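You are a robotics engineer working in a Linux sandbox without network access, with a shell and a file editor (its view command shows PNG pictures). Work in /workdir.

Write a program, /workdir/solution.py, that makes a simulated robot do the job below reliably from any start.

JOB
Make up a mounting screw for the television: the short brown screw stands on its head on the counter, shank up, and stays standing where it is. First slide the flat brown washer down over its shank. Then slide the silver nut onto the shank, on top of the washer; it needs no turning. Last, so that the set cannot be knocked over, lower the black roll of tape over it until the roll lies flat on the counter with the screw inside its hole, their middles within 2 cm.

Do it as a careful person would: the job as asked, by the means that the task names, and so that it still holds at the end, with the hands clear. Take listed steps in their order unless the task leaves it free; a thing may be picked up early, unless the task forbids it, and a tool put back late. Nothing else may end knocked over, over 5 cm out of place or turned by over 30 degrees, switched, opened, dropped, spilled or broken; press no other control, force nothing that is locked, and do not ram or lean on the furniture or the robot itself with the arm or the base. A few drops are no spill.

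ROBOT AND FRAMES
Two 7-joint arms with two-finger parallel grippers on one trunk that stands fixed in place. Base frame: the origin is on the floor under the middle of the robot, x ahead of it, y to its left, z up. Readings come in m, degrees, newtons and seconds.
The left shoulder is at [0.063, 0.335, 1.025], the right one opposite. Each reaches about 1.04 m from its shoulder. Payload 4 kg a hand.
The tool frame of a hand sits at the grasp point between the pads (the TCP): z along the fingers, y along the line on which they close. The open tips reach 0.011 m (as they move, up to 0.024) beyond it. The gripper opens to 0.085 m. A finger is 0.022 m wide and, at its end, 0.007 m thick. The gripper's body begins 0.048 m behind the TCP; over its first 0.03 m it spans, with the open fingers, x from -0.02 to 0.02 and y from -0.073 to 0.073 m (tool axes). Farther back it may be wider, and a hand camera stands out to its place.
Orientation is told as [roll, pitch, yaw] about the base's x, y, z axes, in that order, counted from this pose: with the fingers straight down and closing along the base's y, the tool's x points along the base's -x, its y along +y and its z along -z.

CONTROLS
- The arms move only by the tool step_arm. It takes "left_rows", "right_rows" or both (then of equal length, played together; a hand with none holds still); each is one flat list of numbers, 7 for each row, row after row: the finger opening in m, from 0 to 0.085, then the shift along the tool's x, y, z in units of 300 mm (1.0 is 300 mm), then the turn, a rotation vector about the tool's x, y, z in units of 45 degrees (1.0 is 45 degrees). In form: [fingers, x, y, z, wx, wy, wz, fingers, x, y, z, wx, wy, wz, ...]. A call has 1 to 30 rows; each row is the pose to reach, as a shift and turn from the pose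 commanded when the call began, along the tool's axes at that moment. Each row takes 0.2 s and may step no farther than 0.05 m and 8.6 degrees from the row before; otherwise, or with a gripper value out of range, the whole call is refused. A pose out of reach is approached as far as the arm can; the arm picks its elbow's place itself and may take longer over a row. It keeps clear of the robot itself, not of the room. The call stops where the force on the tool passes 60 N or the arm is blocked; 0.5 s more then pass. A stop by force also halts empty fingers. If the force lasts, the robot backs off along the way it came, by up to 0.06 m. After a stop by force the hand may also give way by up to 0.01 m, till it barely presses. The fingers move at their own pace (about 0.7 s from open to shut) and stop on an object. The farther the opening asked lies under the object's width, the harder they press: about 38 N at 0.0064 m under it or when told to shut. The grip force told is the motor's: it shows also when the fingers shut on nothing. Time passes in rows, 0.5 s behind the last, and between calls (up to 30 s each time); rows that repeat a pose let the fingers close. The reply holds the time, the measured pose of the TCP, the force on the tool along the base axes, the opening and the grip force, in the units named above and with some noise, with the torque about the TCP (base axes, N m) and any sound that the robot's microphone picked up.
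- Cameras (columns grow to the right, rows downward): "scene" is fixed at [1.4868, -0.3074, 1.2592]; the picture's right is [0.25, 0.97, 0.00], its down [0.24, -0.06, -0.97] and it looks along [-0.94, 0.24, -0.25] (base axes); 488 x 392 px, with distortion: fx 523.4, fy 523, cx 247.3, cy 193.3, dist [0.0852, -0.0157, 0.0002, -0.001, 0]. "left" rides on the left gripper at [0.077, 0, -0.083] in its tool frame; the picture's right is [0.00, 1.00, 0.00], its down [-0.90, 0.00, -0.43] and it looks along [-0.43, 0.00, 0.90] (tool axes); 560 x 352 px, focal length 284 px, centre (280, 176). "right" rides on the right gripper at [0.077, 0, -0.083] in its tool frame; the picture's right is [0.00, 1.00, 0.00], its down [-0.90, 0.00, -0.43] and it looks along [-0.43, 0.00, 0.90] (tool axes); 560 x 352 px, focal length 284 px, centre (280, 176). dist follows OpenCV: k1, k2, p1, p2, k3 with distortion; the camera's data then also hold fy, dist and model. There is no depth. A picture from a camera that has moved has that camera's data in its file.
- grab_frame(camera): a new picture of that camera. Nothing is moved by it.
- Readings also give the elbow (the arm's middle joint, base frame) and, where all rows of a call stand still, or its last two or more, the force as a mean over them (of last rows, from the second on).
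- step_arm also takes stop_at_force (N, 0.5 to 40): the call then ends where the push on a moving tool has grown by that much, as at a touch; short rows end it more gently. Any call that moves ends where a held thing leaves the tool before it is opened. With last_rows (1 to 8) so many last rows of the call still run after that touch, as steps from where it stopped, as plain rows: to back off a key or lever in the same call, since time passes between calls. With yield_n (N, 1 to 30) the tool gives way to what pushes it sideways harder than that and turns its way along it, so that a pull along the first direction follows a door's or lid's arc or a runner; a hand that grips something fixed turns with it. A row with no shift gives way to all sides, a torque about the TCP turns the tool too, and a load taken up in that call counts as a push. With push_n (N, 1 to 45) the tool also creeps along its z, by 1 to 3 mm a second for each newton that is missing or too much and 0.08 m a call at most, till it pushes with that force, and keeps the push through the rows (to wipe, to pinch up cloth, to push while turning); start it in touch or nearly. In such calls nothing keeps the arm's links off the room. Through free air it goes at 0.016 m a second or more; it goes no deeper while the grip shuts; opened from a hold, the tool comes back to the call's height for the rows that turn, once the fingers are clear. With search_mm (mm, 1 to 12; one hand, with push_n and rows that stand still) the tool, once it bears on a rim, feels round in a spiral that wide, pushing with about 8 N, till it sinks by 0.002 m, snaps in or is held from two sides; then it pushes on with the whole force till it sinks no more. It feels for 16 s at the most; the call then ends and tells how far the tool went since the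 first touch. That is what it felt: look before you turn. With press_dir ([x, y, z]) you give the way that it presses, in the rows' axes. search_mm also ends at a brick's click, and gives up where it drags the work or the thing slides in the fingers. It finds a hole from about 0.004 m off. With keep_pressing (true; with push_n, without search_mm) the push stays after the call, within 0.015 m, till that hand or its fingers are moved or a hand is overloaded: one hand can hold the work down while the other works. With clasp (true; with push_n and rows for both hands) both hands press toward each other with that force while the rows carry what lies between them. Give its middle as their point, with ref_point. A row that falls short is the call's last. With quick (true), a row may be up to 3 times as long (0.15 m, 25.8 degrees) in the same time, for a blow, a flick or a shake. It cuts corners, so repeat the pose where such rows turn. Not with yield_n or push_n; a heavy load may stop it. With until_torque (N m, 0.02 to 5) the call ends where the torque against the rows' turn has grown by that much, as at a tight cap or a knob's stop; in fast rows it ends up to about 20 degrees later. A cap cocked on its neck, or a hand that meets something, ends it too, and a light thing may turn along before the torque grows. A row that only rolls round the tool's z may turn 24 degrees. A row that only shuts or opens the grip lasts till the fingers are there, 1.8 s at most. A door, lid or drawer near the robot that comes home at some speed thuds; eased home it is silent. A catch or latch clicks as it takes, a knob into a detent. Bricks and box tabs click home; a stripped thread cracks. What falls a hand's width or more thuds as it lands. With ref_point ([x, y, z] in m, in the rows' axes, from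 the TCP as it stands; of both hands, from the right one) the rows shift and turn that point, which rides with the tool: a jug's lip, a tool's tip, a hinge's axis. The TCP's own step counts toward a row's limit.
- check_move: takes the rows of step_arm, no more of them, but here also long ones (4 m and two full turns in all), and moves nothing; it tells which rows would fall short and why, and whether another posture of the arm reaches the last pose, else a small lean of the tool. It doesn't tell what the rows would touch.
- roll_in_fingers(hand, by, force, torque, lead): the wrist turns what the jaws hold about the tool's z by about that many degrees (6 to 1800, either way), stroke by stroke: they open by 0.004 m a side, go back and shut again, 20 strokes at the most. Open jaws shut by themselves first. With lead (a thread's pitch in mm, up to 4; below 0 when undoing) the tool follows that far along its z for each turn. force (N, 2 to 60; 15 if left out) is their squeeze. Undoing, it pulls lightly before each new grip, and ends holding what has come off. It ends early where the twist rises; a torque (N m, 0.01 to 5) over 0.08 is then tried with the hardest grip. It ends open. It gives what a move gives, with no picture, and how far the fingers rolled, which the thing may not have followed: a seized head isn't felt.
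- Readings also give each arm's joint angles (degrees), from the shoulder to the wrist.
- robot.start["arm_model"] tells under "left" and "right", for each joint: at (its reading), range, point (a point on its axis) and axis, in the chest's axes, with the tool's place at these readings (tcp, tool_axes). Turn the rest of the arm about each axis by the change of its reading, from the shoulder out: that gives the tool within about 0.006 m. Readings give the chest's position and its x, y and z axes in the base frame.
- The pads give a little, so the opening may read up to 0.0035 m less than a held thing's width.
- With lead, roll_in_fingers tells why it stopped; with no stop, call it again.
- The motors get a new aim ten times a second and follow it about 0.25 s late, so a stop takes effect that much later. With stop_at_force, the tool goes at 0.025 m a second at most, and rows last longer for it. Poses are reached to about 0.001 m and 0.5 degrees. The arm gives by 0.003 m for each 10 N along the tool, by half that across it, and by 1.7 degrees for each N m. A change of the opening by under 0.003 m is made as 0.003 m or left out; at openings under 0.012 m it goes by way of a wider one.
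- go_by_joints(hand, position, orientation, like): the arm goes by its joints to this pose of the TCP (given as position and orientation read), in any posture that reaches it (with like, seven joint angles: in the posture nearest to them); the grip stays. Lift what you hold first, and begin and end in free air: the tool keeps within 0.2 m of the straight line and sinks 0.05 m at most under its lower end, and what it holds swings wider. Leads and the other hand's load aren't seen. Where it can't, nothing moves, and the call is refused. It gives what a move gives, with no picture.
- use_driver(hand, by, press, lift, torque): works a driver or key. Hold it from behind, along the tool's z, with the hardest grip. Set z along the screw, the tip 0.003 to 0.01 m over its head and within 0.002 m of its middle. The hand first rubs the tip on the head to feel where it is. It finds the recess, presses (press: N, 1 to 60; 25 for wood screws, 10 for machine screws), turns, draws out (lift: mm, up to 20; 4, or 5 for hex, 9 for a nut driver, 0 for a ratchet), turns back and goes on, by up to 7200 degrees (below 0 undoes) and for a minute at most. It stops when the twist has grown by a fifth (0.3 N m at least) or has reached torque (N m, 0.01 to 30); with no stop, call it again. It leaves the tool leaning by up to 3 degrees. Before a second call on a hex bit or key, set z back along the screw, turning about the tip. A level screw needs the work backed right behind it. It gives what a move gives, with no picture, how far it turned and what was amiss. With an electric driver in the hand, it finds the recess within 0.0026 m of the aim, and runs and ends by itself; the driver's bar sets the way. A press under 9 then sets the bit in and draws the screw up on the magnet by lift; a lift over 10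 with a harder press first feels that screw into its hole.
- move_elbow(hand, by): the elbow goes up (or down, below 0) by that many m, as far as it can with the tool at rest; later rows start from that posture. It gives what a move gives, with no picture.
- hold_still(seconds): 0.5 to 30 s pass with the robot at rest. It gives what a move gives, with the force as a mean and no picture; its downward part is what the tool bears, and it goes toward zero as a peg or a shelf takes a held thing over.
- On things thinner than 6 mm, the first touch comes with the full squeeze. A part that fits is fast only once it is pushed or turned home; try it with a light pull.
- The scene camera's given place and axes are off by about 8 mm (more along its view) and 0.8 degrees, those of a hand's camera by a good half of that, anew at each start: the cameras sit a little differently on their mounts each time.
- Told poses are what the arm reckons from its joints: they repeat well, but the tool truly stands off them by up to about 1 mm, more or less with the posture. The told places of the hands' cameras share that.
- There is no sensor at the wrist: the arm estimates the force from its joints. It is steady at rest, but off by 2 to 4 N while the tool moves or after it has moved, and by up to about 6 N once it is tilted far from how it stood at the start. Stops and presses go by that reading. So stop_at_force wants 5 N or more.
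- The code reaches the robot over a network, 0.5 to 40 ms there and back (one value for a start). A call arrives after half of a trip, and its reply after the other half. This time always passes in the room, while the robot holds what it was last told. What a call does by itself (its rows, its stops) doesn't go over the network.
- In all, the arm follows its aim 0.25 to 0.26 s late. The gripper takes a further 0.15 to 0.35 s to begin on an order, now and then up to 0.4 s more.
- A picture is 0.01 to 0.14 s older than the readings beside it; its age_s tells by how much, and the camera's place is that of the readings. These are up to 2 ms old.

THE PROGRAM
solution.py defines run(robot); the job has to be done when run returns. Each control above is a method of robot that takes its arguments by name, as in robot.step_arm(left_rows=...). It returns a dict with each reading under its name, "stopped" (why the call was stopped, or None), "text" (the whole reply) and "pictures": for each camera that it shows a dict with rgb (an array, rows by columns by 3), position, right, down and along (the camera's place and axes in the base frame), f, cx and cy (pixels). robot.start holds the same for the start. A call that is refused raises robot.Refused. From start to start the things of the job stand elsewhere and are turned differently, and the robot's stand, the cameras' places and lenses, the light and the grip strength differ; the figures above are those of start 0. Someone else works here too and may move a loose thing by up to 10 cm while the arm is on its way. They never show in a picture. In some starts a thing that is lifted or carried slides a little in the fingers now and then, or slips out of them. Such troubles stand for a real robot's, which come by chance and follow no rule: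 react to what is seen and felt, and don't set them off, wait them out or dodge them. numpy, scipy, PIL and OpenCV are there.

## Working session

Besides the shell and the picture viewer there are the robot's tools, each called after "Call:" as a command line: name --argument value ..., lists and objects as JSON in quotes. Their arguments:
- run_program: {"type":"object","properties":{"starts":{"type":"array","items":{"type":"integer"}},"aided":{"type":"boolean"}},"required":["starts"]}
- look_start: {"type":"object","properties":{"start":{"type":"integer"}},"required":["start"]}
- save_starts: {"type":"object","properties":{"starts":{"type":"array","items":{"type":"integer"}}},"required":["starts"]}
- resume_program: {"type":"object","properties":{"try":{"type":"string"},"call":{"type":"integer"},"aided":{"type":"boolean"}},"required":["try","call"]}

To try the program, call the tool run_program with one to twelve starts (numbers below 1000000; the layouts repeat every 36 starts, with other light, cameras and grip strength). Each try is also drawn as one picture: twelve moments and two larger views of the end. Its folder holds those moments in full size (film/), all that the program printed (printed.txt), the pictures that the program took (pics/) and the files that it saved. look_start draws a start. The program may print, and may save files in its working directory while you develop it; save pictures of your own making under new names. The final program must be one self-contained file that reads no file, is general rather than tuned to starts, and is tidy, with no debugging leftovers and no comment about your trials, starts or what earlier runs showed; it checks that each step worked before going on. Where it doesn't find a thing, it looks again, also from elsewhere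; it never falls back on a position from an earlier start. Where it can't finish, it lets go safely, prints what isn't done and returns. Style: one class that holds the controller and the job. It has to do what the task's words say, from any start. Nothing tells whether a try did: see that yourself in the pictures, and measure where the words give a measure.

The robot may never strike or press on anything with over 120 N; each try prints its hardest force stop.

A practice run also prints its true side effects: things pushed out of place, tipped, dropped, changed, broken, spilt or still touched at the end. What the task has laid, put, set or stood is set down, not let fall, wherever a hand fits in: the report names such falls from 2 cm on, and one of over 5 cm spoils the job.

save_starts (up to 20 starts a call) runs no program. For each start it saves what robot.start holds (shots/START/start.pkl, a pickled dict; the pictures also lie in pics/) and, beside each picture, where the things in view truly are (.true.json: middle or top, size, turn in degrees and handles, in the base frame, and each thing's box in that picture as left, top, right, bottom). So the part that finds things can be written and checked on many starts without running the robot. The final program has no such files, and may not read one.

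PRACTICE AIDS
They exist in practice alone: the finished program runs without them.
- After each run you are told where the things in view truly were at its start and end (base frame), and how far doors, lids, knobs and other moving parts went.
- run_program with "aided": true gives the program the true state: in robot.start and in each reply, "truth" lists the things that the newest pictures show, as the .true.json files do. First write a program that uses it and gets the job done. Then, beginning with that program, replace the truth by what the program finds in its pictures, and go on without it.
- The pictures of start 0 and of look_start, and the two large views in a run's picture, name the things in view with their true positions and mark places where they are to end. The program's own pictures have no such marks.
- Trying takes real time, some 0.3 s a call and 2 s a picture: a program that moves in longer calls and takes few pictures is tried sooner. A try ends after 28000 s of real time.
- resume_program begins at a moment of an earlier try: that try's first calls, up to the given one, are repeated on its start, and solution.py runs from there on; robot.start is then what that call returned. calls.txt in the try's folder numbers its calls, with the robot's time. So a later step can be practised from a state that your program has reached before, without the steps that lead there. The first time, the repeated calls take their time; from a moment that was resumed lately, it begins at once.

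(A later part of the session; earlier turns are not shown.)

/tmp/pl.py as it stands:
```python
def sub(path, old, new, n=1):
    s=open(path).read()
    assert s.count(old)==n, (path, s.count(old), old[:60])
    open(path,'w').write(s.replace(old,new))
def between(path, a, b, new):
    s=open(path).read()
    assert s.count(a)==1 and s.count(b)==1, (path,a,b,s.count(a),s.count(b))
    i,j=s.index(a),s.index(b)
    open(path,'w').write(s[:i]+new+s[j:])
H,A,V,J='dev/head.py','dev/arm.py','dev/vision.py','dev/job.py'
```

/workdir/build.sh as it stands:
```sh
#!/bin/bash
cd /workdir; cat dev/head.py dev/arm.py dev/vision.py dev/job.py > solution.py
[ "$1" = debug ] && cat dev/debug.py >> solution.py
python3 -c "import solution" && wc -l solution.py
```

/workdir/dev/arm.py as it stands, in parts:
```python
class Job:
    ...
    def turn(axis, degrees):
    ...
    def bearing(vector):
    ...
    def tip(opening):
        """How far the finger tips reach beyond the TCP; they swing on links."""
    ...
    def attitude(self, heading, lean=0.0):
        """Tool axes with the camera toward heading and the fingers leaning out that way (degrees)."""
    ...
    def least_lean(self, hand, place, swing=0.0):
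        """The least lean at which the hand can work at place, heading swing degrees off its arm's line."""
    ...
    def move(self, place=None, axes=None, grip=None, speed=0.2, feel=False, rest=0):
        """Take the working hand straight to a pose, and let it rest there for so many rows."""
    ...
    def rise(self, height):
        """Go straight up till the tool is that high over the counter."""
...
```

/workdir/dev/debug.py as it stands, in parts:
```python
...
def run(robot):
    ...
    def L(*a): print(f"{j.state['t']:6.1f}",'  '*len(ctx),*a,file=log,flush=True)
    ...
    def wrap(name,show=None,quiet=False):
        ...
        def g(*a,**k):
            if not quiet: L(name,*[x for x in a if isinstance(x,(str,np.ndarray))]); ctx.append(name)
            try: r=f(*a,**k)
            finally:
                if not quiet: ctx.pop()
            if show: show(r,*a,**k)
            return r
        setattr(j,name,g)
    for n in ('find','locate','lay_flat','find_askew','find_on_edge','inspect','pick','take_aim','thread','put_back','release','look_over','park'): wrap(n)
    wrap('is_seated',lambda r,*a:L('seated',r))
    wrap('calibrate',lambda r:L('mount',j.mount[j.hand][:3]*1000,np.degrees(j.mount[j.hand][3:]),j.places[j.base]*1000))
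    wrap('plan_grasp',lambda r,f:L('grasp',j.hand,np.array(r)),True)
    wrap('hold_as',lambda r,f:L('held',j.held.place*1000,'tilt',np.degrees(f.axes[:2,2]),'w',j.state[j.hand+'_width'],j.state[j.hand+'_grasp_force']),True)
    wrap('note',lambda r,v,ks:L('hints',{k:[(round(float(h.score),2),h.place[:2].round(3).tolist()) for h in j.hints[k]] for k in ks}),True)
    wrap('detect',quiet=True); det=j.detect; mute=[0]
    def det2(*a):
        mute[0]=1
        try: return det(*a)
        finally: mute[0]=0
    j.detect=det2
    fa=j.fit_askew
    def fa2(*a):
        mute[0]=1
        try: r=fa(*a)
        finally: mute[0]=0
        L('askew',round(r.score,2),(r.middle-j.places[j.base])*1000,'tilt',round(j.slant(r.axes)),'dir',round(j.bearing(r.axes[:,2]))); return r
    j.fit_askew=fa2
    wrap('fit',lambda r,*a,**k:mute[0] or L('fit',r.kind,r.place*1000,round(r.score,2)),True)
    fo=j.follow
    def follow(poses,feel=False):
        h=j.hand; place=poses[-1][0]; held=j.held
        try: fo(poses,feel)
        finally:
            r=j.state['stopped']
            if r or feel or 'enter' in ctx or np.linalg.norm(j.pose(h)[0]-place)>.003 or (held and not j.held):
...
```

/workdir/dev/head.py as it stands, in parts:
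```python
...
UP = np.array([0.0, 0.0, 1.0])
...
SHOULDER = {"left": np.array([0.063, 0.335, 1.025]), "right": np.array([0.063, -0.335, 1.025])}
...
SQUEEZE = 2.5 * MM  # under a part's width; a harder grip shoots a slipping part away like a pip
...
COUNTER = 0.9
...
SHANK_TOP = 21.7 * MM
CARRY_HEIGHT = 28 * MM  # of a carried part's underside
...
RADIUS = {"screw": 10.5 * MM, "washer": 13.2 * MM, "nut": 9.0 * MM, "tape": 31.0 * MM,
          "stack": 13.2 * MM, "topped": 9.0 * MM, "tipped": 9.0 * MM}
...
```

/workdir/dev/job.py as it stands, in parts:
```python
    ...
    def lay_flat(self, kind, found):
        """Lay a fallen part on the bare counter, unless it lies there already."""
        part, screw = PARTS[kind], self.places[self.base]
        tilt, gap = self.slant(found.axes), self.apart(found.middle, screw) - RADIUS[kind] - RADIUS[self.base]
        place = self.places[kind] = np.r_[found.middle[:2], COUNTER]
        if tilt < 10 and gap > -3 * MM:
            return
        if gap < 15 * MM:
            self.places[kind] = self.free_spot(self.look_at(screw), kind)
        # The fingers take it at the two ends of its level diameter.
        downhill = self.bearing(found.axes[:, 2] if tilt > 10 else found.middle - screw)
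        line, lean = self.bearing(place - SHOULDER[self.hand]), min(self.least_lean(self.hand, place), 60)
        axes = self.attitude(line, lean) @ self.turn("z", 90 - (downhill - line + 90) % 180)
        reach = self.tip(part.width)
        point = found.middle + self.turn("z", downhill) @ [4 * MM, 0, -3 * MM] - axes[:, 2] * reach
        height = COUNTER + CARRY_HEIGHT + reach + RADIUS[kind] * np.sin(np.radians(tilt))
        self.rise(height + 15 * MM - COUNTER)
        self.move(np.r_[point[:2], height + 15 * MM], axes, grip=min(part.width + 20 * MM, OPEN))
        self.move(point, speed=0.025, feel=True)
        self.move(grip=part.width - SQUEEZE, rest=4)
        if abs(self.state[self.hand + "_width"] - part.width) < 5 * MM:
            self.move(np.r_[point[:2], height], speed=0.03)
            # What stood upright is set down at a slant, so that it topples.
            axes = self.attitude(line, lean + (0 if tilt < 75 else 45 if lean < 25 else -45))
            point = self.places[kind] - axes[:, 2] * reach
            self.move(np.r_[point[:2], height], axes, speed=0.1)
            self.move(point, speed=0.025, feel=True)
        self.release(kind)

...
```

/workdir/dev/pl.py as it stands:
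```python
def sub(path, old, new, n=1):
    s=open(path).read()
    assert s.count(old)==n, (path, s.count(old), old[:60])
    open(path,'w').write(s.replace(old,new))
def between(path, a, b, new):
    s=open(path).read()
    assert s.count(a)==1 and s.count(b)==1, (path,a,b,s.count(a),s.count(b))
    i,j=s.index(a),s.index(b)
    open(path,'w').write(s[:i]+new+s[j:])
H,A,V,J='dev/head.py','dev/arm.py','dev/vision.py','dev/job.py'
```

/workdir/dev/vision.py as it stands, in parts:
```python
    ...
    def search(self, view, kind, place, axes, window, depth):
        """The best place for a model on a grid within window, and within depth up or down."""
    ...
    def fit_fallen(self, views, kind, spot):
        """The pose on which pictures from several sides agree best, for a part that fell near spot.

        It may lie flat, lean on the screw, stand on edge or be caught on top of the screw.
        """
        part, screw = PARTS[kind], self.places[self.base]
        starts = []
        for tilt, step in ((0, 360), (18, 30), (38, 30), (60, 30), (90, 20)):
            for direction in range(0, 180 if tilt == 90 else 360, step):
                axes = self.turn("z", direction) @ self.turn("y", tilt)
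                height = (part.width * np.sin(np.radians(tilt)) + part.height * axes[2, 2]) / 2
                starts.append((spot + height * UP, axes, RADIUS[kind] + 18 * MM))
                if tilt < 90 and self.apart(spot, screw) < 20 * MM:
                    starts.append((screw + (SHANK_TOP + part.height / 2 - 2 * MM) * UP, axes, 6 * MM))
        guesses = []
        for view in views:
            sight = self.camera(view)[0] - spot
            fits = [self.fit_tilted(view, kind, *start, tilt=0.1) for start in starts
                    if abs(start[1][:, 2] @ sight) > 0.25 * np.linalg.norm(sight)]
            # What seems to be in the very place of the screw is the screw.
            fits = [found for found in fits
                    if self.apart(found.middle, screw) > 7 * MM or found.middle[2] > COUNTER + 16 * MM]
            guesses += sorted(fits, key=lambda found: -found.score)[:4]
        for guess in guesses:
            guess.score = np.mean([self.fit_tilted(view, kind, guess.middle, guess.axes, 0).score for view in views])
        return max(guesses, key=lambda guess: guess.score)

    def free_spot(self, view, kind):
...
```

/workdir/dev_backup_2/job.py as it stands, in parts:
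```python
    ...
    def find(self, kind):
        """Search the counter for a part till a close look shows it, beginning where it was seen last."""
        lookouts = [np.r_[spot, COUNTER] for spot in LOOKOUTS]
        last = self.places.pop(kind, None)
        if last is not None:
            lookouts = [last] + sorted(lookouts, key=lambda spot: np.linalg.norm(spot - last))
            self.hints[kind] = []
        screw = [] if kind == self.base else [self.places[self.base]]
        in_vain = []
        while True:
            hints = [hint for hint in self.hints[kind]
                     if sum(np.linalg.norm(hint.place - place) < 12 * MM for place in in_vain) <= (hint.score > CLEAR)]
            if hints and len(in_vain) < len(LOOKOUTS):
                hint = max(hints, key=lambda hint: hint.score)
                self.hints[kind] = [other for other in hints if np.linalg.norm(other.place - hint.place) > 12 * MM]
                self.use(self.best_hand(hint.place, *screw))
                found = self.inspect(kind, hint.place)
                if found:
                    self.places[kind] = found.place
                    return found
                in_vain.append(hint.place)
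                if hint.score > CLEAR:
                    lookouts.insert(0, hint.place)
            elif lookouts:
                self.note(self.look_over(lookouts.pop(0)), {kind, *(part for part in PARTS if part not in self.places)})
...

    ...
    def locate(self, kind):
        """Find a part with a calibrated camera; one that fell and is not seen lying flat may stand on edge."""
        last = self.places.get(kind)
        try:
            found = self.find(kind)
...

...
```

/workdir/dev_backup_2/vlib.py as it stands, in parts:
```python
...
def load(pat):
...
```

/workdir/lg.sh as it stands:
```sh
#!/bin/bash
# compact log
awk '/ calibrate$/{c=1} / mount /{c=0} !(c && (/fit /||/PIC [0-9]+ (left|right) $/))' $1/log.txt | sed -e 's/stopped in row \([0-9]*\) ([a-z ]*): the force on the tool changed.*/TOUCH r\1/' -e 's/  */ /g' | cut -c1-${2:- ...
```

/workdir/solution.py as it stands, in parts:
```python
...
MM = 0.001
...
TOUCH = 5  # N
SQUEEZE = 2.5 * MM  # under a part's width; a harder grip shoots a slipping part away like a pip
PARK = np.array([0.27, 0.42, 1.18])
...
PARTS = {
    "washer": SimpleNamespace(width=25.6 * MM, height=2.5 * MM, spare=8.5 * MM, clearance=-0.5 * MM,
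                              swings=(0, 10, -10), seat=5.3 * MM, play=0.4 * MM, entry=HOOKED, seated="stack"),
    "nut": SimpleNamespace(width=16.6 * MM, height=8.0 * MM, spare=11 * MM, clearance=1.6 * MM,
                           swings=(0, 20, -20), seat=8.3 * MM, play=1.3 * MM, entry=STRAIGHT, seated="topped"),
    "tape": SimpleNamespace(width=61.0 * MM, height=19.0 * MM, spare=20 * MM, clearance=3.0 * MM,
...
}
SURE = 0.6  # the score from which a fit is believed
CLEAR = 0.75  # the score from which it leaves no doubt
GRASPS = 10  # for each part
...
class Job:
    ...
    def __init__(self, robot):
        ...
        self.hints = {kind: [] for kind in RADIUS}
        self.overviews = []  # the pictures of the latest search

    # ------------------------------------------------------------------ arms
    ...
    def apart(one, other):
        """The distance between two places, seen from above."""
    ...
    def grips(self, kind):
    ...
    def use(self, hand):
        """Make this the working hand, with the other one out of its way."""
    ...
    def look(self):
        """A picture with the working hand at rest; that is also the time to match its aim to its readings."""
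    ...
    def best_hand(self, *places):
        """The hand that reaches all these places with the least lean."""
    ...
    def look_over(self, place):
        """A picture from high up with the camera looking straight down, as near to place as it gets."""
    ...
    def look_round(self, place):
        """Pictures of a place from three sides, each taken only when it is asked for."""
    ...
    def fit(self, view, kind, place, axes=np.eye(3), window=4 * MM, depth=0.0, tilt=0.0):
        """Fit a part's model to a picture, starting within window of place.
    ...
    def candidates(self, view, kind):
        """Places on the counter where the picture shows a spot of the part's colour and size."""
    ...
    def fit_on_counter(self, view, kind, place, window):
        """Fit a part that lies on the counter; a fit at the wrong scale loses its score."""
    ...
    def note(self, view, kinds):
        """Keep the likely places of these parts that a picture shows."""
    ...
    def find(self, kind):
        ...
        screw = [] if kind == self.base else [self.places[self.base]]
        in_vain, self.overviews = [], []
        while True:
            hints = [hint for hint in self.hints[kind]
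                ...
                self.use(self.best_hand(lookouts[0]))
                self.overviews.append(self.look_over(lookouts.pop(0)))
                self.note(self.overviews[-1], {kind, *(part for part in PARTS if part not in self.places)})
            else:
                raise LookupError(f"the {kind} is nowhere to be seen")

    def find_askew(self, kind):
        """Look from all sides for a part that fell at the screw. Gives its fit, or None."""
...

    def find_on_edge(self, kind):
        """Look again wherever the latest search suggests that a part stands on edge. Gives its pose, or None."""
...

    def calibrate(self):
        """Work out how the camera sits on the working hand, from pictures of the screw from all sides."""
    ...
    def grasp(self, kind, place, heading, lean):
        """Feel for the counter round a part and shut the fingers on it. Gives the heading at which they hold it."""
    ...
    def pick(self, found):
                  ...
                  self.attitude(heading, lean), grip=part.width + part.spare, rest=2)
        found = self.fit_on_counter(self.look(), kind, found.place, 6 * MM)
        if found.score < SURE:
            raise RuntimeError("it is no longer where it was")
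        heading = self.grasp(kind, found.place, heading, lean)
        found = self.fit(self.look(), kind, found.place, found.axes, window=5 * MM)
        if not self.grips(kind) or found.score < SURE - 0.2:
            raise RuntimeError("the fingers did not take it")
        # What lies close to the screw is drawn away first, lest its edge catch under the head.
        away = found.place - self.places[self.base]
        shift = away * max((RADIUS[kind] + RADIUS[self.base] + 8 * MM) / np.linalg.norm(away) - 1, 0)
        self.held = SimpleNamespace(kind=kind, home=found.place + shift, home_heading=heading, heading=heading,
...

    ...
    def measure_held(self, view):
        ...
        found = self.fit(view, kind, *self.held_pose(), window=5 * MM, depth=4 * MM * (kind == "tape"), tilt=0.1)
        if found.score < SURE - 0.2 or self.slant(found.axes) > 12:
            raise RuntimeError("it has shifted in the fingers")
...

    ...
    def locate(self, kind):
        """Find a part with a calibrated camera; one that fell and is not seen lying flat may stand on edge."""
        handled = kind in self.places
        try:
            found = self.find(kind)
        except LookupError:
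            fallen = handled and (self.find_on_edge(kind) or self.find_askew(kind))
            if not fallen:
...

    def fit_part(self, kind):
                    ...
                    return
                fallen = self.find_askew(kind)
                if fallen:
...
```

```bash
cd /workdir; cat > /tmp/f.py <<'EOF'
import pickle,glob,numpy as np
for d in sorted(glob.glob('runs/024_*')):
    M=pickle.load(open(d+'/moves.pkl','rb')); e=[];s=[]
    for name,k,r,ctx,hand in M:
        if hand and r[hand+'_width']>.08: e.append(r[hand+'_grasp_force'])
        if 'left the tool' in (r['stopped'] or ''): s.append((r[hand+'_width'],r[hand+'_grasp_force']))
    print(d,np.percentile(e,[0,50,95,100]),s)
EOF
python3 /tmp/f.py
cat > /tmp/p4.py <<'EOF'
exec(open('/workdir/dev/pl.py').read())
sub(A,"        self.overviews = []  # the pictures of the latest search\n","")
sub(J,"        in_vain, self.overviews = [], []\n","        in_vain = []\n")
sub(J,'''                self.overviews.append(self.look_over(lookouts.pop(0)))
                self.note(self.overviews[-1], {kind, *(part for part in PARTS if part not in self.places)})
''','''                wanted = {kind, *(part for part in PARTS if part not in self.places)}
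                self.note(self.look_over(lookouts.pop(0)), wanted)
''')
between(J,"    def find_askew(self, kind):","    def calibrate(self):",'''    def find_fallen(self, kind, spot):
        """Look at a spot from all sides for a part that fell there. Gives its fit, or None."""
        self.use(self.best_hand(spot, self.places[self.base]))
        self.calibrate()
        return self.fit_fallen(list(self.look_round(spot)), kind, spot)

    def find_standing(self, kind, place):
        """Look for a part that stands on edge near the place where it fell. Gives its fit, or None."""
        spots = [self.places[self.base]]
        self.use(self.best_hand(place, *spots))
        for view in (self.look_over(place), *self.look_round(place)):
            for spot in self.candidates(view, kind, standing=True)[:3]:
                if self.apart(spot, place) < 0.12 and all(self.apart(spot, other) > 15 * MM for other in spots):
                    spots.append(spot)
        return next(filter(None, (self.find_fallen(kind, spot) for spot in spots[1:] + spots[:1])), None)

''')
sub(J,'''        handled = kind in self.places
''','''        last = self.places.get(kind)
''')
sub(J,"fallen = handled and (self.find_on_edge(kind) or self.find_askew(kind))","fallen = last is not None and self.find_standing(kind, last)")
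sub(J,"fallen = self.find_askew(kind)","fallen = self.find_fallen(kind, screw)")
sub(V,'''        return max(guesses, key=lambda guess: guess.score)
''','''        return max((guess for guess in guesses if guess.score > SURE - 0.1), key=lambda guess: guess.score, default=None)
''')
sub(H,"SQUEEZE = 2.5 * MM","SQUEEZE = 3.5 * MM")
sub(H,'''SURE = 0.6  # the score from which a fit is believed
''','''LIKELY = 0.4  # the score from which a fit is believed where the part is known to be
SURE = 0.6  # the score from which it is believed anywhere
''')
between(J,"        found = self.fit_on_counter(self.look(), kind, found.place, 6 * MM)","        # What lies close to the screw",'''        found = self.fit_on_counter(self.look(), kind, found.place, 6 * MM)
        if found.score < LIKELY:
            raise RuntimeError("it is no longer where it was")
        heading = self.grasp(kind, found.place, heading, lean)
        if not self.grips(kind):
            raise RuntimeError("the fingers did not take it")
        view = self.look()
        gripped = self.fit(view, kind, found.place, found.axes, window=5 * MM)
        found = gripped if gripped.score > LIKELY else SimpleNamespace(view=view, place=found.place, axes=found.axes)
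''')
sub(J,"found.score < SURE - 0.2 or self.slant","found.score < LIKELY or self.slant")
D='dev/debug.py'
sub(D,"'find_askew','find_on_edge',","'find_standing','find_fallen',")
sub(D,"fa=j.fit_askew","fa=j.fit_fallen")
sub(D,"L('askew',round(r.score,2),","L('fallen none') if not r else L('fallen',r.kind,round(r.score,2),")
sub(D,"j.fit_askew=fa2","j.fit_fallen=fa2")
sub(D,"    wrap('calibrate',lambda r:L(","    wrap('calibrate',lambda r:L(")
EOF
python3 /tmp/p4.py && ./build.sh debug && cat dev/exp7.py >> solution.py && echo "DROPS={'washer':0,'nut':3,'tape':3}" >> solution.py && python3 -c "import solution; print('ok')"
```

```text
runs/024_start0 [0.  0.1 0.2 0.5] [(0.0136, 0.0), (0.014, 0.0)]
runs/024_start10 [0.  0.1 0.2 0.5] [(0.0583, 0.1), (0.0589, 0.0)]
runs/024_start13 [0.  0.1 0.2 0.6] [(0.0129, 0.0), (0.0584, 0.0), (0.0564, 0.0), (0.0584, 0.1)]
runs/024_start17 [0.  0.1 0.1 0.3] [(0.0229, 0.1)]
runs/024_start18 [0.  0.1 0.1 0.1] []
runs/024_start8 [0.  0.1 0.2 0.8] [(0.0223, 0.0), (0.014, 0.1), (0.0583, 0.1)]
980 solution.py
ok
```

Call:
run_program --starts '[3,7,2,14,17]' --aided true

```text
start 3: the program ran to its end; ended at 751 s after 524 calls; force stops 0; side effects: insulating tape was let fall 3 cm into its place; picture: runs/025_start3/film.png
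truly, at the start (base frame, m): tube washer middle [0.475, 0.081, 0.901], turned -25.0 degrees; tube screw middle [0.523, -0.134, 0.911], turned -90.0 degrees; nut middle [0.584, -0.184, 0.904], turned -19.0 degrees; insulating tape middle [0.744, -0.365, 0.909], turned -94.0 degrees; counter front strip top [0.51, -0.025, 0.9], turned -90.0 degrees; cross-head screwdriver middle [0.876, 0.23, 0.913], turned 16.0 degrees; flat screwdriver middle [0.827, 0.337, 0.912], turned 32.0 degrees; black rag middle [0.904, 0.053, 0.91], its own corners [[0.748, 0.068, 0.903], [0.897, -0.096, 0.903], [1.063, 0.06, 0.901], [0.903, 0.104, 0.908]], 60% lying open; lid middle [0.59, -0.655, 1.11], turned -90.0 degrees
truly, at the end (base frame, m): insulating tape middle [0.526, -0.135, 0.909], turned -68.0 degrees; counter front strip top [0.51, -0.025, 0.9], turned -90.0 degrees; enamel mug middle [0.47, -0.655, 0.94], turned 180.0 degrees; lid middle [0.59, -0.655, 1.11], turned -90.0 degrees; water bottle middle [0.59, -0.655, 1.006], turned -90.0 degrees
DROP nut 0.62 -> [-43.  -1.   4.] 0 screw tilt 0
nut: dropped
DROP nut 0.28 -> [-22. -26.   8.] 90 screw tilt 0
nut: dropped
nut: it had to be laid flat
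nut: it had to be laid flat
nut: it had to be laid flat
DROP nut 0.78 -> [-10. -17.   9.] 45 screw tilt 0
nut: dropped
DROP tape 0.96 -> [-2. -0.  9.] 0 screw tilt 0
tape: dropped
Done: washer and nut are on the screw, and the tape lies round it.

start 7: the program ran to its end; ended at 449 s after 329 calls; force stops 0; side effects: nut tipped; insulating tape was let fall 3 cm into its place; picture: runs/025_start7/film.png
truly, at the start (base frame, m): tube washer middle [0.409, -0.074, 0.901], turned -69.0 degrees; tube screw middle [0.505, -0.042, 0.911], turned -90.0 degrees; nut middle [0.598, -0.124, 0.904], turned 146.0 degrees; insulating tape middle [0.823, -0.313, 0.909], turned 34.0 degrees; counter front strip top [0.51, -0.025, 0.9], turned -90.0 degrees
truly, at the end (base frame, m): tube washer middle [0.511, -0.035, 0.908], turned -36.0 degrees; tube screw middle [0.51, -0.035, 0.911], turned -66.0 degrees; nut middle [0.511, -0.035, 0.913], turned -16.0 degrees; insulating tape middle [0.515, -0.035, 0.909], turned 58.0 degrees; counter front strip top [0.51, -0.025, 0.9], turned -90.0 degrees; enamel mug middle [0.47, -0.655, 0.94], turned 180.0 degrees; lid middle [0.59, -0.655, 1.11], turned -90.0 degrees; water bottle middle [0.59, -0.655, 1.006], turned -90.0 degrees
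DROP nut 0.5 -> [-18.  -6.   8.] 30 screw tilt 30
nut: dropped
DROP nut 0.72 -> [-48. -17.   4.] 180 screw tilt 0
nut: dropped
DROP nut 0.93 -> [-1. -1. 13.] 180 screw tilt 0
nut: dropped
tape: it slipped out of the fingers
DROP tape 0.86 -> [-7. -4. 16.] 12 screw tilt 0
tape: dropped
DROP tape 0.77 -> [6. 1. 9.] 0 screw tilt 0
tape: dropped
Done: washer and nut are on the screw, and the tape lies round it.

start 2: the program ran to its end; ended at 446 s after 331 calls; force stops 0; side effects: nut tipped; insulating tape was let fall 3 cm into its place; picture: runs/025_start2/film.png
truly, at the start (base frame, m): tube washer middle [0.411, 0.263, 0.901], turned 173.0 degrees; tube screw middle [0.481, 0.197, 0.911], turned -90.0 degrees; nut middle [0.444, -0.028, 0.904], turned -172.0 degrees; insulating tape middle [0.807, -0.236, 0.909], turned -132.0 degrees; counter front strip top [0.51, 0.025, 0.9], turned -90.0 degrees
truly, at the end (base frame, m): tube washer middle [0.483, 0.197, 0.908], turned 173.0 degrees; tube screw middle [0.483, 0.197, 0.911], turned -91.0 degrees; nut middle [0.483, 0.198, 0.913], turned -18.0 degrees; insulating tape middle [0.485, 0.195, 0.909], turned -85.0 degrees; counter front strip top [0.51, 0.025, 0.9], turned -90.0 degrees; enamel mug middle [0.47, -0.605, 0.94], turned 180.0 degrees; lid middle [0.59, -0.605, 1.11], turned -90.0 degrees; water bottle middle [0.59, -0.605, 1.006], turned -90.0 degrees; kettle lid middle [0.478, -0.755, 1.037], turned 180.0 degrees
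DROP nut 0.61 -> [-25.   3.   8.] 90 screw tilt 0
nut: dropped
DROP nut 0.78 -> [-40.  18.   4.] 0 screw tilt 0
nut: dropped
DROP nut 0.51 -> [-26.   2.   8.] 90 screw tilt 0
nut: dropped
DROP tape 0.97 -> [ 1. -2.  9.] 0 screw tilt 0
tape: dropped
Done: washer and nut are on the screw, and the tape lies round it.

start 14: the program ran to its end; ended at 652 s after 449 calls; force stops 0; side effects: nut tipped; insulating tape was let fall 3 cm into its place; picture: runs/025_start14/film.png
truly, at the start (base frame, m): tube washer middle [0.523, 0.126, 0.901], turned 178.0 degrees; tube screw middle [0.552, 0.014, 0.911], turned -90.0 degrees; nut middle [0.586, -0.16, 0.904], turned -63.0 degrees; insulating tape middle [0.856, -0.177, 0.909], turned 23.0 degrees; counter front strip top [0.56, -0.025, 0.9], turned -90.0 degrees
truly, at the end (base frame, m): nut middle [0.553, 0.013, 0.913], turned -95.0 degrees; insulating tape middle [0.556, 0.014, 0.909], turned 22.0 degrees; counter front strip top [0.56, -0.025, 0.9], turned -90.0 degrees; enamel mug middle [0.52, -0.655, 0.94], turned 180.0 degrees; lid middle [0.64, -0.655, 1.11], turned -90.0 degrees
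DROP nut 0.51 -> [-24. -18.   4.] 0 screw tilt 0
nut: dropped
DROP nut 0.31 -> [-18.  -9.   8.] 44 screw tilt 0
nut: dropped
DROP nut 0.65 -> [-35. -30.   8.] 90 screw tilt 0
nut: dropped
nut: it had to be laid flat
DROP tape 0.81 -> [ 4.  9. 16.] 13 screw tilt 0
tape: dropped
DROP tape 0.78 -> [ 4. -0.  9.] 0 screw tilt 0
tape: dropped
Done: washer and nut are on the screw, and the tape lies round it.

start 17: the program ran to its end; ended at 436 s after 266 calls; force stops 0; side effects: nut tipped; picture: runs/025_start17/film.png
truly, at the start (base frame, m): tube washer middle [0.572, -0.096, 0.901], turned -87.0 degrees; tube screw middle [0.516, -0.208, 0.911], turned -90.0 degrees; nut middle [0.429, -0.173, 0.904], turned -116.0 degrees; insulating tape middle [0.869, -0.272, 0.909], turned 97.0 degrees; counter front strip top [0.56, 0.025, 0.9], turned -90.0 degrees; lid middle [0.64, -0.605, 1.11], turned -90.0 degrees; enamel mug middle [0.52, -0.605, 0.94], turned 180.0 degrees
truly, at the end (base frame, m): tube washer middle [0.517, -0.208, 0.908], turned -91.0 degrees; nut middle [0.507, -0.208, 0.918], turned -106.0 degrees; insulating tape middle [0.869, -0.272, 0.909], turned 97.0 degrees; counter front strip top [0.56, 0.025, 0.9], turned -90.0 degrees; enamel mug middle [0.52, -0.605, 0.94], turned 180.0 degrees; lid middle [0.64, -0.605, 1.11], turned -90.0 degrees
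washer: it slipped out of the fingers
DROP nut 0.81 -> [-9.  1. 18.] 90 screw tilt 0
nut: dropped
Not done: nut, tape not in place; the nut is nowhere to be seen
```

```bash
cd /workdir; ./lg.sh runs/025_start3 | grep -v -e " fit " -e "hints" -e "park" -e "PIC [0-9]* [a-z]* $" -e "look_over" -e calibrate -e mount -e put_back| awk '/DROP nut 0.28/{c=1} /DROP nut 0.78/{c=0} c' | head -60
```

```text
 178.1 *** DROP nut 0.28 -> [-22. -26. 8.] 90 screw tilt 0
 178.1 *** nut: dropped
 178.1 release nut
 179.6 is_seated nut
 197.7 seated False
 197.7 find_fallen nut [ 0.52 -0.13 0.9 ]
 215.5 fallen tipped 0.77 [-22.53 -26.14 8.3 ] tilt 90 dir -4
 215.5 lay_flat nut
 229.3 move [-0.09 0.59 3.14] [0.4, 0.2, 0.9] 0.0365 TOUCH r10
 231.8 move [ 0.81 -2.91 6. ] [0.5, -0.1, 1.8] 0.0131 stopped in row 5 (right hand): the held thing left the tool; the commanded pose is now the
 237.6 move [0.4 0.53 8.12] [1.5, 2.1, 2.5] 0.0128 TOUCH r9
 237.6 release nut
 240.4 locate nut
 240.4 find nut
 243.7 PIC 41 right {'washer': ([0.525, -0.133, 0.908], 0), 'screw': ([0.525, -0.133, 0.911], 0)}
 290.0 find_standing nut [ 0.56 -0.15 0.9 ]
 314.6 find_fallen nut [ 0.5 -0.16 0.9 ]
 333.7 fallen tipped 0.78 [-21.8 -25.19 8.33] tilt 90 dir -5
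 333.7 lay_flat nut
 346.9 move [-0.01 -0.07 2.81] [0.2, 0.1, -0.1] 0.0365 TOUCH r10
 349.0 move [ 0.79 -0.07 3.7 ] [-0.3, -0.7, 5.6] 0.0128 
 350.1 move [ 0.39 0.33 -7.75] [0.8, -0.8, -0.6] 0.0128 stopped in row 4 (right hand): the held thing left the tool; the commanded pose is now the
 355.2 move [-0.27 -0.45 8.52] [1.8, 1.7, 3.7] 0.0128 TOUCH r9
 355.2 release nut
 358.0 *** nut: it had to be laid flat
 358.0 release nut
 359.5 locate nut
 359.5 find nut
 364.2 PIC 62 right {'washer': ([0.524, -0.133, 0.908], 0), 'nut': ([0.502, -0.16, 0.908], 90)}
 414.1 find_standing nut [ 0.57 -0.13 0.9 ]
 439.9 find_fallen nut [ 0.5 -0.16 0.9 ]
 458.8 fallen tipped 0.77 [-22.64 -26.47 8.37] tilt 90 dir -1
 458.8 lay_flat nut
 471.8 move [-0.28 0.32 2.77] [0.3, -1.0, 0.8] 0.0371 TOUCH r10
 474.1 move [ 0.52 -0.18 3.6 ] [-0.4, -2.4, 6.8] 0.0128 
 475.1 move [ 0.42 -0.68 -9.35] [0.4, -1.2, -0.3] 0.0131 stopped in row 4 (right hand): the held thing left the tool; the commanded pose is now the
 479.5 move [ 0.3 -0.18 8.32] [1.2, 0.5, 2.5] 0.0131 TOUCH r9
 479.5 release nut
 482.3 *** nut: it had to be laid flat
 482.3 release nut
 483.8 locate nut
 483.8 find nut
 486.5 PIC 83 right {'washer': ([0.526, -0.139, 0.908], 0), 'screw': ([0.526, -0.139, 0.911], 0), 'nut': ([0.502, -0.161, 0.908], 90)}
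 533.3 find_standing nut [ 0.56 -0.15 0.9 ]
 557.6 find_fallen nut [ 0.5 -0.16 0.9 ]
 576.2 fallen tipped 0.79 [-22.97 -26.93 8.37] tilt 90 dir 1
 576.2 lay_flat nut
 588.7 move [-0.45 0.25 0.37] [1.0, -0.1, -0.6] 0.0371 
 597.2 move [ 0.5 -0.59 8.72] [0.5, 1.4, 2.3] 0.0189 TOUCH r9
 597.2 release nut
 600.0 *** nut: it had to be laid flat
 600.0 release nut
 601.5 locate nut
 601.5 find nut
 605.2 PIC 104 right {'washer': ([0.528, -0.135, 0.908], 0), 'screw': ([0.528, -0.135, 0.911], 0), 'nut': ([0.555, -0.158, 0.904], 180)}
 605.2 inspect nut [ 0.56 -0.16 0.9 ]
 608.0 pick
 608.0 grasp right [-8.17 0. ]
 610.7 grasp nut [ 0.56 -0.16 0.9 ]
 612.2 move [-0.16 0.05 -0.26] [-0.1, -0.5, -0.6] 0.0275 
```

```bash
cd /workdir; cat > /tmp/p5.py <<'EOF'
exec(open('/workdir/dev/pl.py').read())
between(J,"        # The fingers take it at the two ends of its level diameter.","        self.move(point, speed=0.025, feel=True)\n        self.move(grip=part.width - SQUEEZE, rest=4)\n        if abs(",'''        # The fingers take it at the two ends of its level diameter, with their edges nearest to the screw.
        away, normal = found.middle - screw, found.axes[:, 2] * [1, 1, 0]
        outward = self.bearing(away if tilt < 10 else normal * np.sign(normal @ away))
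        line, lean = self.bearing(place - SHOULDER[self.hand]), min(self.least_lean(self.hand, place), 60)
        axes = self.attitude(line, lean) @ self.turn("z", 90 - (outward - line + 90) % 180)
        reach = self.tip(part.width)
        point = found.middle + self.turn("z", outward) @ [7 * MM, 0, -3 * MM] - axes[:, 2] * reach
        height = COUNTER + CARRY_HEIGHT + reach + RADIUS[kind] * np.sin(np.radians(tilt))
        self.rise(height + 15 * MM - COUNTER)
        self.move(np.r_[point[:2], height + 15 * MM], axes, grip=part.width + part.spare + 2 * MM)
''')
between(V,"                height = (part.width * np.sin","        guesses = []",'''                middle = spot + (part.width * np.sin(np.radians(tilt)) + part.height * axes[2, 2]) / 2 * UP
                starts.append((middle, axes, RADIUS[kind] + 18 * MM))
                if self.apart(spot, screw) < 20 * MM:
                    starts.append((middle + part.seat * UP, axes, 15 * MM) if tilt % 90 == 0 else
                                  (screw + (SHANK_TOP + part.height / 2 - 2 * MM) * UP, axes, 6 * MM))
''')
sub(V,"        It may lie flat, lean on the screw, stand on edge or be caught on top of the screw.\n","        It may lie or stand on the counter or on the screw's head, lean on the screw, or hang on its tip.\n")
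EOF
python3 /tmp/p5.py; sed -n '/def fit_fallen/,/def free_spot/p' dev/vision.py;  K=nut OMP_NUM_THREADS=1 timeout 560 python3 dev/t_fallen.py 'runs/025*'; K=tape OMP_NUM_THREADS=1 timeout 560 python3 dev/t_fallen.py 'runs/025*'
```

```text
    def fit_fallen(self, views, kind, spot):
        """The pose on which pictures from several sides agree best, for a part that fell near spot.

        It may lie or stand on the counter or on the screw's head, lean on the screw, or hang on its tip.
        """
        part, screw = PARTS[kind], self.places[self.base]
        starts = []
        for tilt, step in ((0, 360), (18, 30), (38, 30), (60, 30), (90, 20)):
            for direction in range(0, 180 if tilt == 90 else 360, step):
                axes = self.turn("z", direction) @ self.turn("y", tilt)
                middle = spot + (part.width * np.sin(np.radians(tilt)) + part.height * axes[2, 2]) / 2 * UP
                starts.append((middle, axes, RADIUS[kind] + 18 * MM))
                if self.apart(spot, screw) < 20 * MM:
                    starts.append((middle + part.seat * UP, axes, 15 * MM) if tilt % 90 == 0 else
                                  (screw + (SHANK_TOP + part.height / 2 - 2 * MM) * UP, axes, 6 * MM))
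        guesses = []
        for view in views:
            sight = self.camera(view)[0] - spot
            fits = [self.fit_tilted(view, kind, *start, tilt=0.1) for start in starts
                    if abs(start[1][:, 2] @ sight) > 0.25 * np.linalg.norm(sight)]
            # What seems to be in the very place of the screw is the screw.
            fits = [found for found in fits
                    if self.apart(found.middle, screw) > 7 * MM or found.middle[2] > COUNTER + 16 * MM]
            guesses += sorted(fits, key=lambda found: -found.score)[:4]
        for guess in guesses:
            guess.score = np.mean([self.fit_tilted(view, kind, guess.middle, guess.axes, 0).score for view in views])
        return max((guess for guess in guesses if guess.score > SURE - 0.1), key=lambda guess: guess.score, default=None)

    def free_spot(self, view, kind):
025_start14   30 nut    true [-24. -18.   4.]   0 | err [ 0. -1. -0.] tilt 7 dir 122 nut 0.77 [0.83, 0.71, 0.77] 8s
025_start14   43 nut    true [-18.  -9.   8.]  44 | err [ 0. -1.  0.] tilt 40 dir -170 nut 0.59 [0.48, 0.57, 0.72] 8s
025_start17   31 nut    true [-9.  0. 18.]  90 | err [-1.  0. -1.] tilt 90 dir -18 tipped 0.62 [0.54, 0.55, 0.76] 8s
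025_start2    21 nut    true [-25.   4.   8.]  90 | err [-1. -1.  0.] tilt 90 dir 160 tipped 0.63 [0.76, 0.56, 0.58] 8s
025_start2    48 nut    true [-26.   3.   8.]  90 | err [ 0. -0.  0.] tilt 90 dir -6 tipped 0.70 [0.72, 0.72, 0.67] 8s
025_start3    34 nut    true [-21. -26.   8.]  90 | err [-1. -0.  0.] tilt 90 dir -12 tipped 0.79 [0.76, 0.78, 0.81] 7s
025_start3   111 nut    true [-10. -17.   9.]  45 | err [-0. -1. -1.] tilt 43 dir -126 nut 0.90 [0.93, 0.87, 0.9] 7s
025_start7    22 nut    true [-18.  -6.   8.]  30 | err [0. 1. 1.] tilt 33 dir -155 nut 0.73 [0.67, 0.67, 0.86] 8s
025_start14   95 tape   true [ 3.  8. 16.]  13 | err [-1.  0.  0.] tilt 13 dir 64 tape 0.81 [0.79, 0.8, 0.85] 23s
025_start7    63 tape   true [-7. -4. 16.]  12 | err [ 1. -1.  1.] tilt 13 dir -151 tape 0.97 [0.97, 0.96, 0.98] 21s
```

```bash
cd /workdir; cat > dev/seat_scores.py <<'EOF'
import glob,re,sys,collections
S=collections.defaultdict(list)
for pat in sys.argv[1:]:
  for d in sorted(glob.glob(pat)):
    cur=None; tape=False
    for l in open(d+'/log.txt'):
        m=re.search(r' is_seated (\w+)',l)
        if m: cur=m[1]; sc=[]; tape|=cur=='tape'
        m=re.search(r' fit (\w+) .* ([\d.]+)$',l)
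        if m and cur: sc.append(float(m[2]))
        m=re.search(r' seated (\w+)',l)
        if m: S[cur+('+tape' if tape and cur=='nut' else ''),m[1]].append((max(sc),len(sc),d[5:].replace('_start','.'))); cur=None
for k,v in sorted(S.items()):
    v.sort(reverse=k[1]=='False'); print(k,len(v),' '.join(f'{a}/{n}@{d}' for a,n,d in v[:8]))
EOF
python3 dev/seat_scores.py 'runs/021*' 'runs/023*' 'runs/024*' 'runs/025*'
```

```text
('nut', 'False') 30 0.49/3@025.2 0.47/3@025.3 0.45/3@021.11 0.44/3@025.14 0.44/3@021.11 0.43/3@025.7 0.43/3@025.14 0.43/3@023.3
('nut', 'True') 10 0.69/1@024.13 0.69/1@024.8 0.72/1@024.18 0.73/1@024.10 0.73/1@025.7 0.74/1@025.14 0.74/1@025.3 0.75/1@024.0
('nut+tape', 'True') 10 0.69/1@024.10 0.69/1@024.8 0.71/1@024.13 0.71/1@025.3 0.71/1@025.7 0.72/1@024.18 0.73/1@021.1 0.73/1@025.14
('tape', 'False') 3 0.47/3@025.14 0.41/3@025.7 0.03/3@024.10
('tape', 'True') 10 0.67/1@021.1 0.91/1@024.8 0.95/1@025.14 0.97/1@024.0 0.97/1@025.7 0.98/1@024.10 0.98/1@024.13 0.98/1@024.18
('washer', 'False') 46 0.69/3@021.3 0.59/3@021.3 0.52/3@023.9 0.51/3@021.10 0.49/3@023.9 0.48/3@023.7 0.48/3@023.2 0.48/3@021.7
('washer', 'True') 21 0.85/1@023.2 0.86/1@021.0 0.86/1@023.11 0.89/1@021.1 0.94/1@024.18 0.97/1@023.14 0.99/1@021.11 1.0/1@023.0
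```

```bash
cd /workdir; ./build.sh debug
```

```text
982 solution.py
```

Call:
run_program --starts '[100,101,102,103,104,105,106,107,108,109,110,111]' --aided true

```text
start 100: the program ran to its end; ended at 355 s after 240 calls; force stops 0; side effects: none; picture: runs/026_start100/film.png
truly, at the start (base frame, m): tube washer middle [0.496, 0.193, 0.901], turned 119.0 degrees; tube screw middle [0.588, -0.069, 0.911], turned -90.0 degrees; nut middle [0.458, -0.117, 0.904], turned -179.0 degrees; insulating tape middle [0.652, -0.249, 0.909], turned 53.0 degrees; counter front strip top [0.51, 0.025, 0.9], turned -90.0 degrees; lid middle [0.59, -0.605, 1.11], turned -90.0 degrees
truly, at the end (base frame, m): tube washer middle [0.589, -0.068, 0.908], turned 72.0 degrees; tube screw middle [0.589, -0.068, 0.911], turned -89.0 degrees; nut middle [0.589, -0.067, 0.913], turned 147.0 degrees; insulating tape middle [0.589, -0.068, 0.909], turned 72.0 degrees; counter front strip top [0.51, 0.025, 0.9], turned -90.0 degrees; enamel mug middle [0.47, -0.605, 0.94], turned 180.0 degrees; lid middle [0.59, -0.605, 1.11], turned -90.0 degrees; water bottle middle [0.59, -0.605, 1.006], turned -90.0 degrees
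washer: it slipped out of the fingers
tape: it slipped out of the fingers
Done: washer and nut are on the screw, and the tape lies round it.

start 101: the program ran to its end; ended at 233 s after 178 calls; force stops 0; side effects: none; picture: runs/026_start101/film.png
truly, at the start (base frame, m): tube washer middle [0.607, 0.05, 0.901], turned -126.0 degrees; tube screw middle [0.501, 0.22, 0.911], turned -90.0 degrees; nut middle [0.53, -0.249, 0.904], turned -61.0 degrees; insulating tape middle [0.844, -0.121, 0.909], turned -142.0 degrees; counter front strip top [0.51, 0.025, 0.9], turned -90.0 degrees
truly, at the end (base frame, m): tube washer middle [0.502, 0.22, 0.908], turned -122.0 degrees; tube screw middle [0.502, 0.22, 0.911], turned -90.0 degrees; nut middle [0.503, 0.22, 0.913], turned -14.0 degrees; insulating tape middle [0.503, 0.22, 0.909], turned -106.0 degrees; counter front strip top [0.51, 0.025, 0.9], turned -90.0 degrees; enamel mug middle [0.47, -0.605, 0.94], turned 180.0 degrees
nut: it slipped out of the fingers
Done: washer and nut are on the screw, and the tape lies round it.

start 102: the program ran to its end; ended at 218 s after 163 calls; force stops 0; side effects: none; picture: runs/026_start102/film.png
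truly, at the start (base frame, m): tube washer middle [0.56, 0.303, 0.901], turned 180.0 degrees; tube screw middle [0.454, -0.11, 0.911], turned -90.0 degrees; nut middle [0.44, -0.293, 0.904], turned -161.0 degrees; insulating tape middle [0.836, -0.204, 0.909], turned -14.0 degrees; counter front strip top [0.51, -0.025, 0.9], turned -90.0 degrees; cross-head screwdriver middle [0.876, 0.23, 0.913], turned 16.0 degrees
truly, at the end (base frame, m): nut middle [0.454, -0.111, 0.913], turned -151.0 degrees; insulating tape middle [0.455, -0.11, 0.909], turned 11.0 degrees; counter front strip top [0.51, -0.025, 0.9], turned -90.0 degrees; enamel mug middle [0.47, -0.655, 0.94], turned 180.0 degrees
Done: washer and nut are on the screw, and the tape lies round it.

start 103: the program ran to its end; ended at 393 s after 269 calls; force stops 0; side effects: nut tipped; picture: runs/026_start103/film.png
truly, at the start (base frame, m): tube washer middle [0.603, 0.162, 0.901], turned -177.0 degrees; tube screw middle [0.529, 0.255, 0.911], turned -90.0 degrees; nut middle [0.639, -0.241, 0.904], turned 114.0 degrees; insulating tape middle [0.727, -0.271, 0.909], turned -84.0 degrees; counter front strip top [0.51, 0.075, 0.9], turned -90.0 degrees
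truly, at the end (base frame, m): tube washer middle [0.53, 0.255, 0.908], turned -159.0 degrees; tube screw middle [0.53, 0.255, 0.911], turned -88.0 degrees; nut middle [0.53, 0.255, 0.913], turned -129.0 degrees; insulating tape middle [0.529, 0.255, 0.909], turned -37.0 degrees; counter front strip top [0.51, 0.075, 0.9], turned -90.0 degrees
nut: it slipped out of the fingers
nut: it slipped out of the fingers
nut: it had to be laid flat
Done: washer and nut are on the screw, and the tape lies round it.

start 104: the program ran to its end; ended at 211 s after 160 calls; force stops 0; side effects: none; picture: runs/026_start104/film.png
truly, at the start (base frame, m): tube washer middle [0.405, 0.306, 0.901], turned -116.0 degrees; tube screw middle [0.495, 0.133, 0.911], turned -90.0 degrees; nut middle [0.43, -0.197, 0.904], turned -50.0 degrees; insulating tape middle [0.856, -0.134, 0.909], turned 174.0 degrees; counter front strip top [0.51, 0.025, 0.9], turned -90.0 degrees
truly, at the end (base frame, m): tube washer middle [0.497, 0.132, 0.908], turned -128.0 degrees; tube screw middle [0.497, 0.132, 0.911], turned -90.0 degrees; nut middle [0.498, 0.131, 0.913], turned -25.0 degrees; insulating tape middle [0.498, 0.132, 0.909], turned -153.0 degrees; counter front strip top [0.51, 0.025, 0.9], turned -90.0 degrees
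Done: washer and nut are on the screw, and the tape lies round it.

start 105: the program ran to its end; ended at 180 s after 124 calls; force stops 0; side effects: none; picture: runs/026_start105/film.png
truly, at the start (base frame, m): tube washer middle [0.384, -0.056, 0.901], turned -30.0 degrees; tube screw middle [0.617, -0.233, 0.911], turned -90.0 degrees; nut middle [0.382, -0.347, 0.904], turned -39.0 degrees; insulating tape middle [0.81, -0.201, 0.909], turned 73.0 degrees; counter front strip top [0.51, -0.025, 0.9], turned -90.0 degrees; black rag middle [0.904, 0.053, 0.91], its own corners [[0.748, 0.068, 0.903], [0.897, -0.096, 0.903], [1.063, 0.06, 0.901], [0.903, 0.104, 0.908]], 60% lying open; cross-head screwdriver middle [0.876, 0.23, 0.913], turned 16.0 degrees; enamel mug middle [0.47, -0.655, 0.94], turned 180.0 degrees
truly, at the end (base frame, m): nut middle [0.618, -0.232, 0.913], turned -50.0 degrees; insulating tape middle [0.617, -0.232, 0.909], turned 73.0 degrees; counter front strip top [0.51, -0.025, 0.9], turned -90.0 degrees
Done: washer and nut are on the screw, and the tape lies round it.

start 106: the program ran to its end; ended at 217 s after 165 calls; force stops 0; side effects: none; picture: runs/026_start106/film.png
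truly, at the start (base frame, m): tube washer middle [0.655, 0.059, 0.901], turned -133.0 degrees; tube screw middle [0.553, 0.162, 0.911], turned -90.0 degrees; nut middle [0.661, 0.003, 0.904], turned -128.0 degrees; insulating tape middle [0.927, -0.12, 0.909], turned 28.0 degrees; counter front strip top [0.56, 0.025, 0.9], turned -90.0 degrees
truly, at the end (base frame, m): tube washer middle [0.554, 0.162, 0.908], turned -127.0 degrees; tube screw middle [0.554, 0.162, 0.911], turned -90.0 degrees; nut middle [0.554, 0.162, 0.913], turned -140.0 degrees; insulating tape middle [0.553, 0.16, 0.909], turned 59.0 degrees; counter front strip top [0.56, 0.025, 0.9], turned -90.0 degrees; enamel mug middle [0.52, -0.605, 0.94], turned -180.0 degrees
Done: washer and nut are on the screw, and the tape lies round it.

start 107: the program ran to its end; ended at 156 s after 116 calls; force stops 0; side effects: none; picture: runs/026_start107/film.png
truly, at the start (base frame, m): tube washer middle [0.487, -0.019, 0.901], turned -58.0 degrees; tube screw middle [0.498, -0.093, 0.911], turned -90.0 degrees; nut middle [0.566, 0.058, 0.904], turned 100.0 degrees; insulating tape middle [0.634, -0.212, 0.909], turned 154.0 degrees; counter front strip top [0.46, 0.075, 0.9], turned -90.0 degrees; lid middle [0.54, -0.555, 1.11], turned -90.0 degrees
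truly, at the end (base frame, m): tube washer middle [0.499, -0.093, 0.908], turned -76.0 degrees; tube screw middle [0.499, -0.092, 0.911], turned -90.0 degrees; nut middle [0.5, -0.093, 0.913], turned 89.0 degrees; insulating tape middle [0.499, -0.092, 0.909], turned 171.0 degrees; counter front strip top [0.46, 0.075, 0.9], turned -90.0 degrees; lid middle [0.54, -0.555, 1.11], turned -90.0 degrees; water bottle middle [0.54, -0.555, 1.006], turned -90.0 degrees
Done: washer and nut are on the screw, and the tape lies round it.

start 108: the program ran to its end; ended at 262 s after 189 calls; force stops 0; side effects: none; picture: runs/026_start108/film.png
truly, at the start (base frame, m): tube washer middle [0.606, 0.117, 0.901], turned 55.0 degrees; tube screw middle [0.501, 0.189, 0.911], turned -90.0 degrees; nut middle [0.489, 0.061, 0.904], turned 131.0 degrees; insulating tape middle [0.743, -0.255, 0.909], turned -43.0 degrees; counter front strip top [0.56, 0.075, 0.9], turned -90.0 degrees
truly, at the end (base frame, m): tube washer middle [0.503, 0.188, 0.908], turned 87.0 degrees; tube screw middle [0.503, 0.188, 0.911], turned -90.0 degrees; nut middle [0.503, 0.187, 0.913], turned 161.0 degrees; insulating tape middle [0.503, 0.188, 0.909], turned 0.0 degrees; counter front strip top [0.56, 0.075, 0.9], turned -90.0 degrees; enamel mug middle [0.52, -0.555, 0.94], turned -180.0 degrees; lid middle [0.64, -0.555, 1.11], turned -90.0 degrees; water bottle middle [0.64, -0.555, 1.006], turned -90.0 degrees; stove kettle middle [0.545, -0.705, 1.012], turned 180.0 degrees
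washer: it slipped out of the fingers
Done: washer and nut are on the screw, and the tape lies round it.

start 109: the program ran to its end; ended at 210 s after 154 calls; force stops 0; side effects: none; picture: runs/026_start109/film.png
truly, at the start (base frame, m): tube washer middle [0.457, -0.006, 0.901], turned 59.0 degrees; tube screw middle [0.451, 0.166, 0.911], turned -90.0 degrees; nut middle [0.596, 0.047, 0.904], turned 19.0 degrees; insulating tape middle [0.651, -0.06, 0.909], turned 27.0 degrees; counter front strip top [0.51, 0.025, 0.9], turned -90.0 degrees
truly, at the end (base frame, m): tube washer middle [0.452, 0.165, 0.908], turned 87.0 degrees; tube screw middle [0.452, 0.166, 0.911], turned -90.0 degrees; nut middle [0.453, 0.166, 0.913], turned 37.0 degrees; insulating tape middle [0.451, 0.166, 0.909], turned 54.0 degrees; counter front strip top [0.51, 0.025, 0.9], turned -90.0 degrees; enamel mug middle [0.47, -0.605, 0.94], turned 180.0 degrees; lid middle [0.59, -0.605, 1.11], turned -90.0 degrees; water bottle middle [0.59, -0.605, 1.006], turned -90.0 degrees; kettle lid middle [0.478, -0.755, 1.037], turned 180.0 degrees
Done: washer and nut are on the screw, and the tape lies round it.

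start 110: the program ran to its end; ended at 202 s after 157 calls; force stops 0; side effects: none; picture: runs/026_start110/film.png
truly, at the start (base frame, m): tube washer middle [0.411, 0.263, 0.901], turned 173.0 degrees; tube screw middle [0.481, 0.197, 0.911], turned -90.0 degrees; nut middle [0.444, -0.028, 0.904], turned -172.0 degrees; insulating tape middle [0.807, -0.236, 0.909], turned -132.0 degrees; counter front strip top [0.51, 0.025, 0.9], turned -90.0 degrees
truly, at the end (base frame, m): tube washer middle [0.482, 0.197, 0.908], turned 177.0 degrees; tube screw middle [0.482, 0.197, 0.911], turned -91.0 degrees; nut middle [0.483, 0.198, 0.913], turned -138.0 degrees; insulating tape middle [0.481, 0.196, 0.909], turned -87.0 degrees; counter front strip top [0.51, 0.025, 0.9], turned -90.0 degrees; lid middle [0.59, -0.605, 1.11], turned -90.0 degrees; enamel mug middle [0.47, -0.605, 0.94], turned 180.0 degrees; water bottle middle [0.59, -0.605, 1.006], turned -90.0 degrees; kettle lid middle [0.478, -0.755, 1.037], turned 180.0 degrees
Done: washer and nut are on the screw, and the tape lies round it.

start 111: the program ran to its end; ended at 185 s after 133 calls; force stops 0; side effects: none; picture: runs/026_start111/film.png
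truly, at the start (base frame, m): tube washer middle [0.475, 0.081, 0.901], turned -25.0 degrees; tube screw middle [0.523, -0.134, 0.911], turned -90.0 degrees; nut middle [0.584, -0.184, 0.904], turned -19.0 degrees; insulating tape middle [0.744, -0.365, 0.909], turned -94.0 degrees; counter front strip top [0.51, -0.025, 0.9], turned -90.0 degrees
truly, at the end (base frame, m): tube washer middle [0.524, -0.133, 0.908], turned -80.0 degrees; tube screw middle [0.524, -0.133, 0.911], turned -91.0 degrees; nut middle [0.525, -0.133, 0.913], turned -36.0 degrees; insulating tape middle [0.524, -0.134, 0.909], turned -67.0 degrees; counter front strip top [0.51, -0.025, 0.9], turned -90.0 degrees
washer: it is no longer where it was
Done: washer and nut are on the screw, and the tape lies round it.
```

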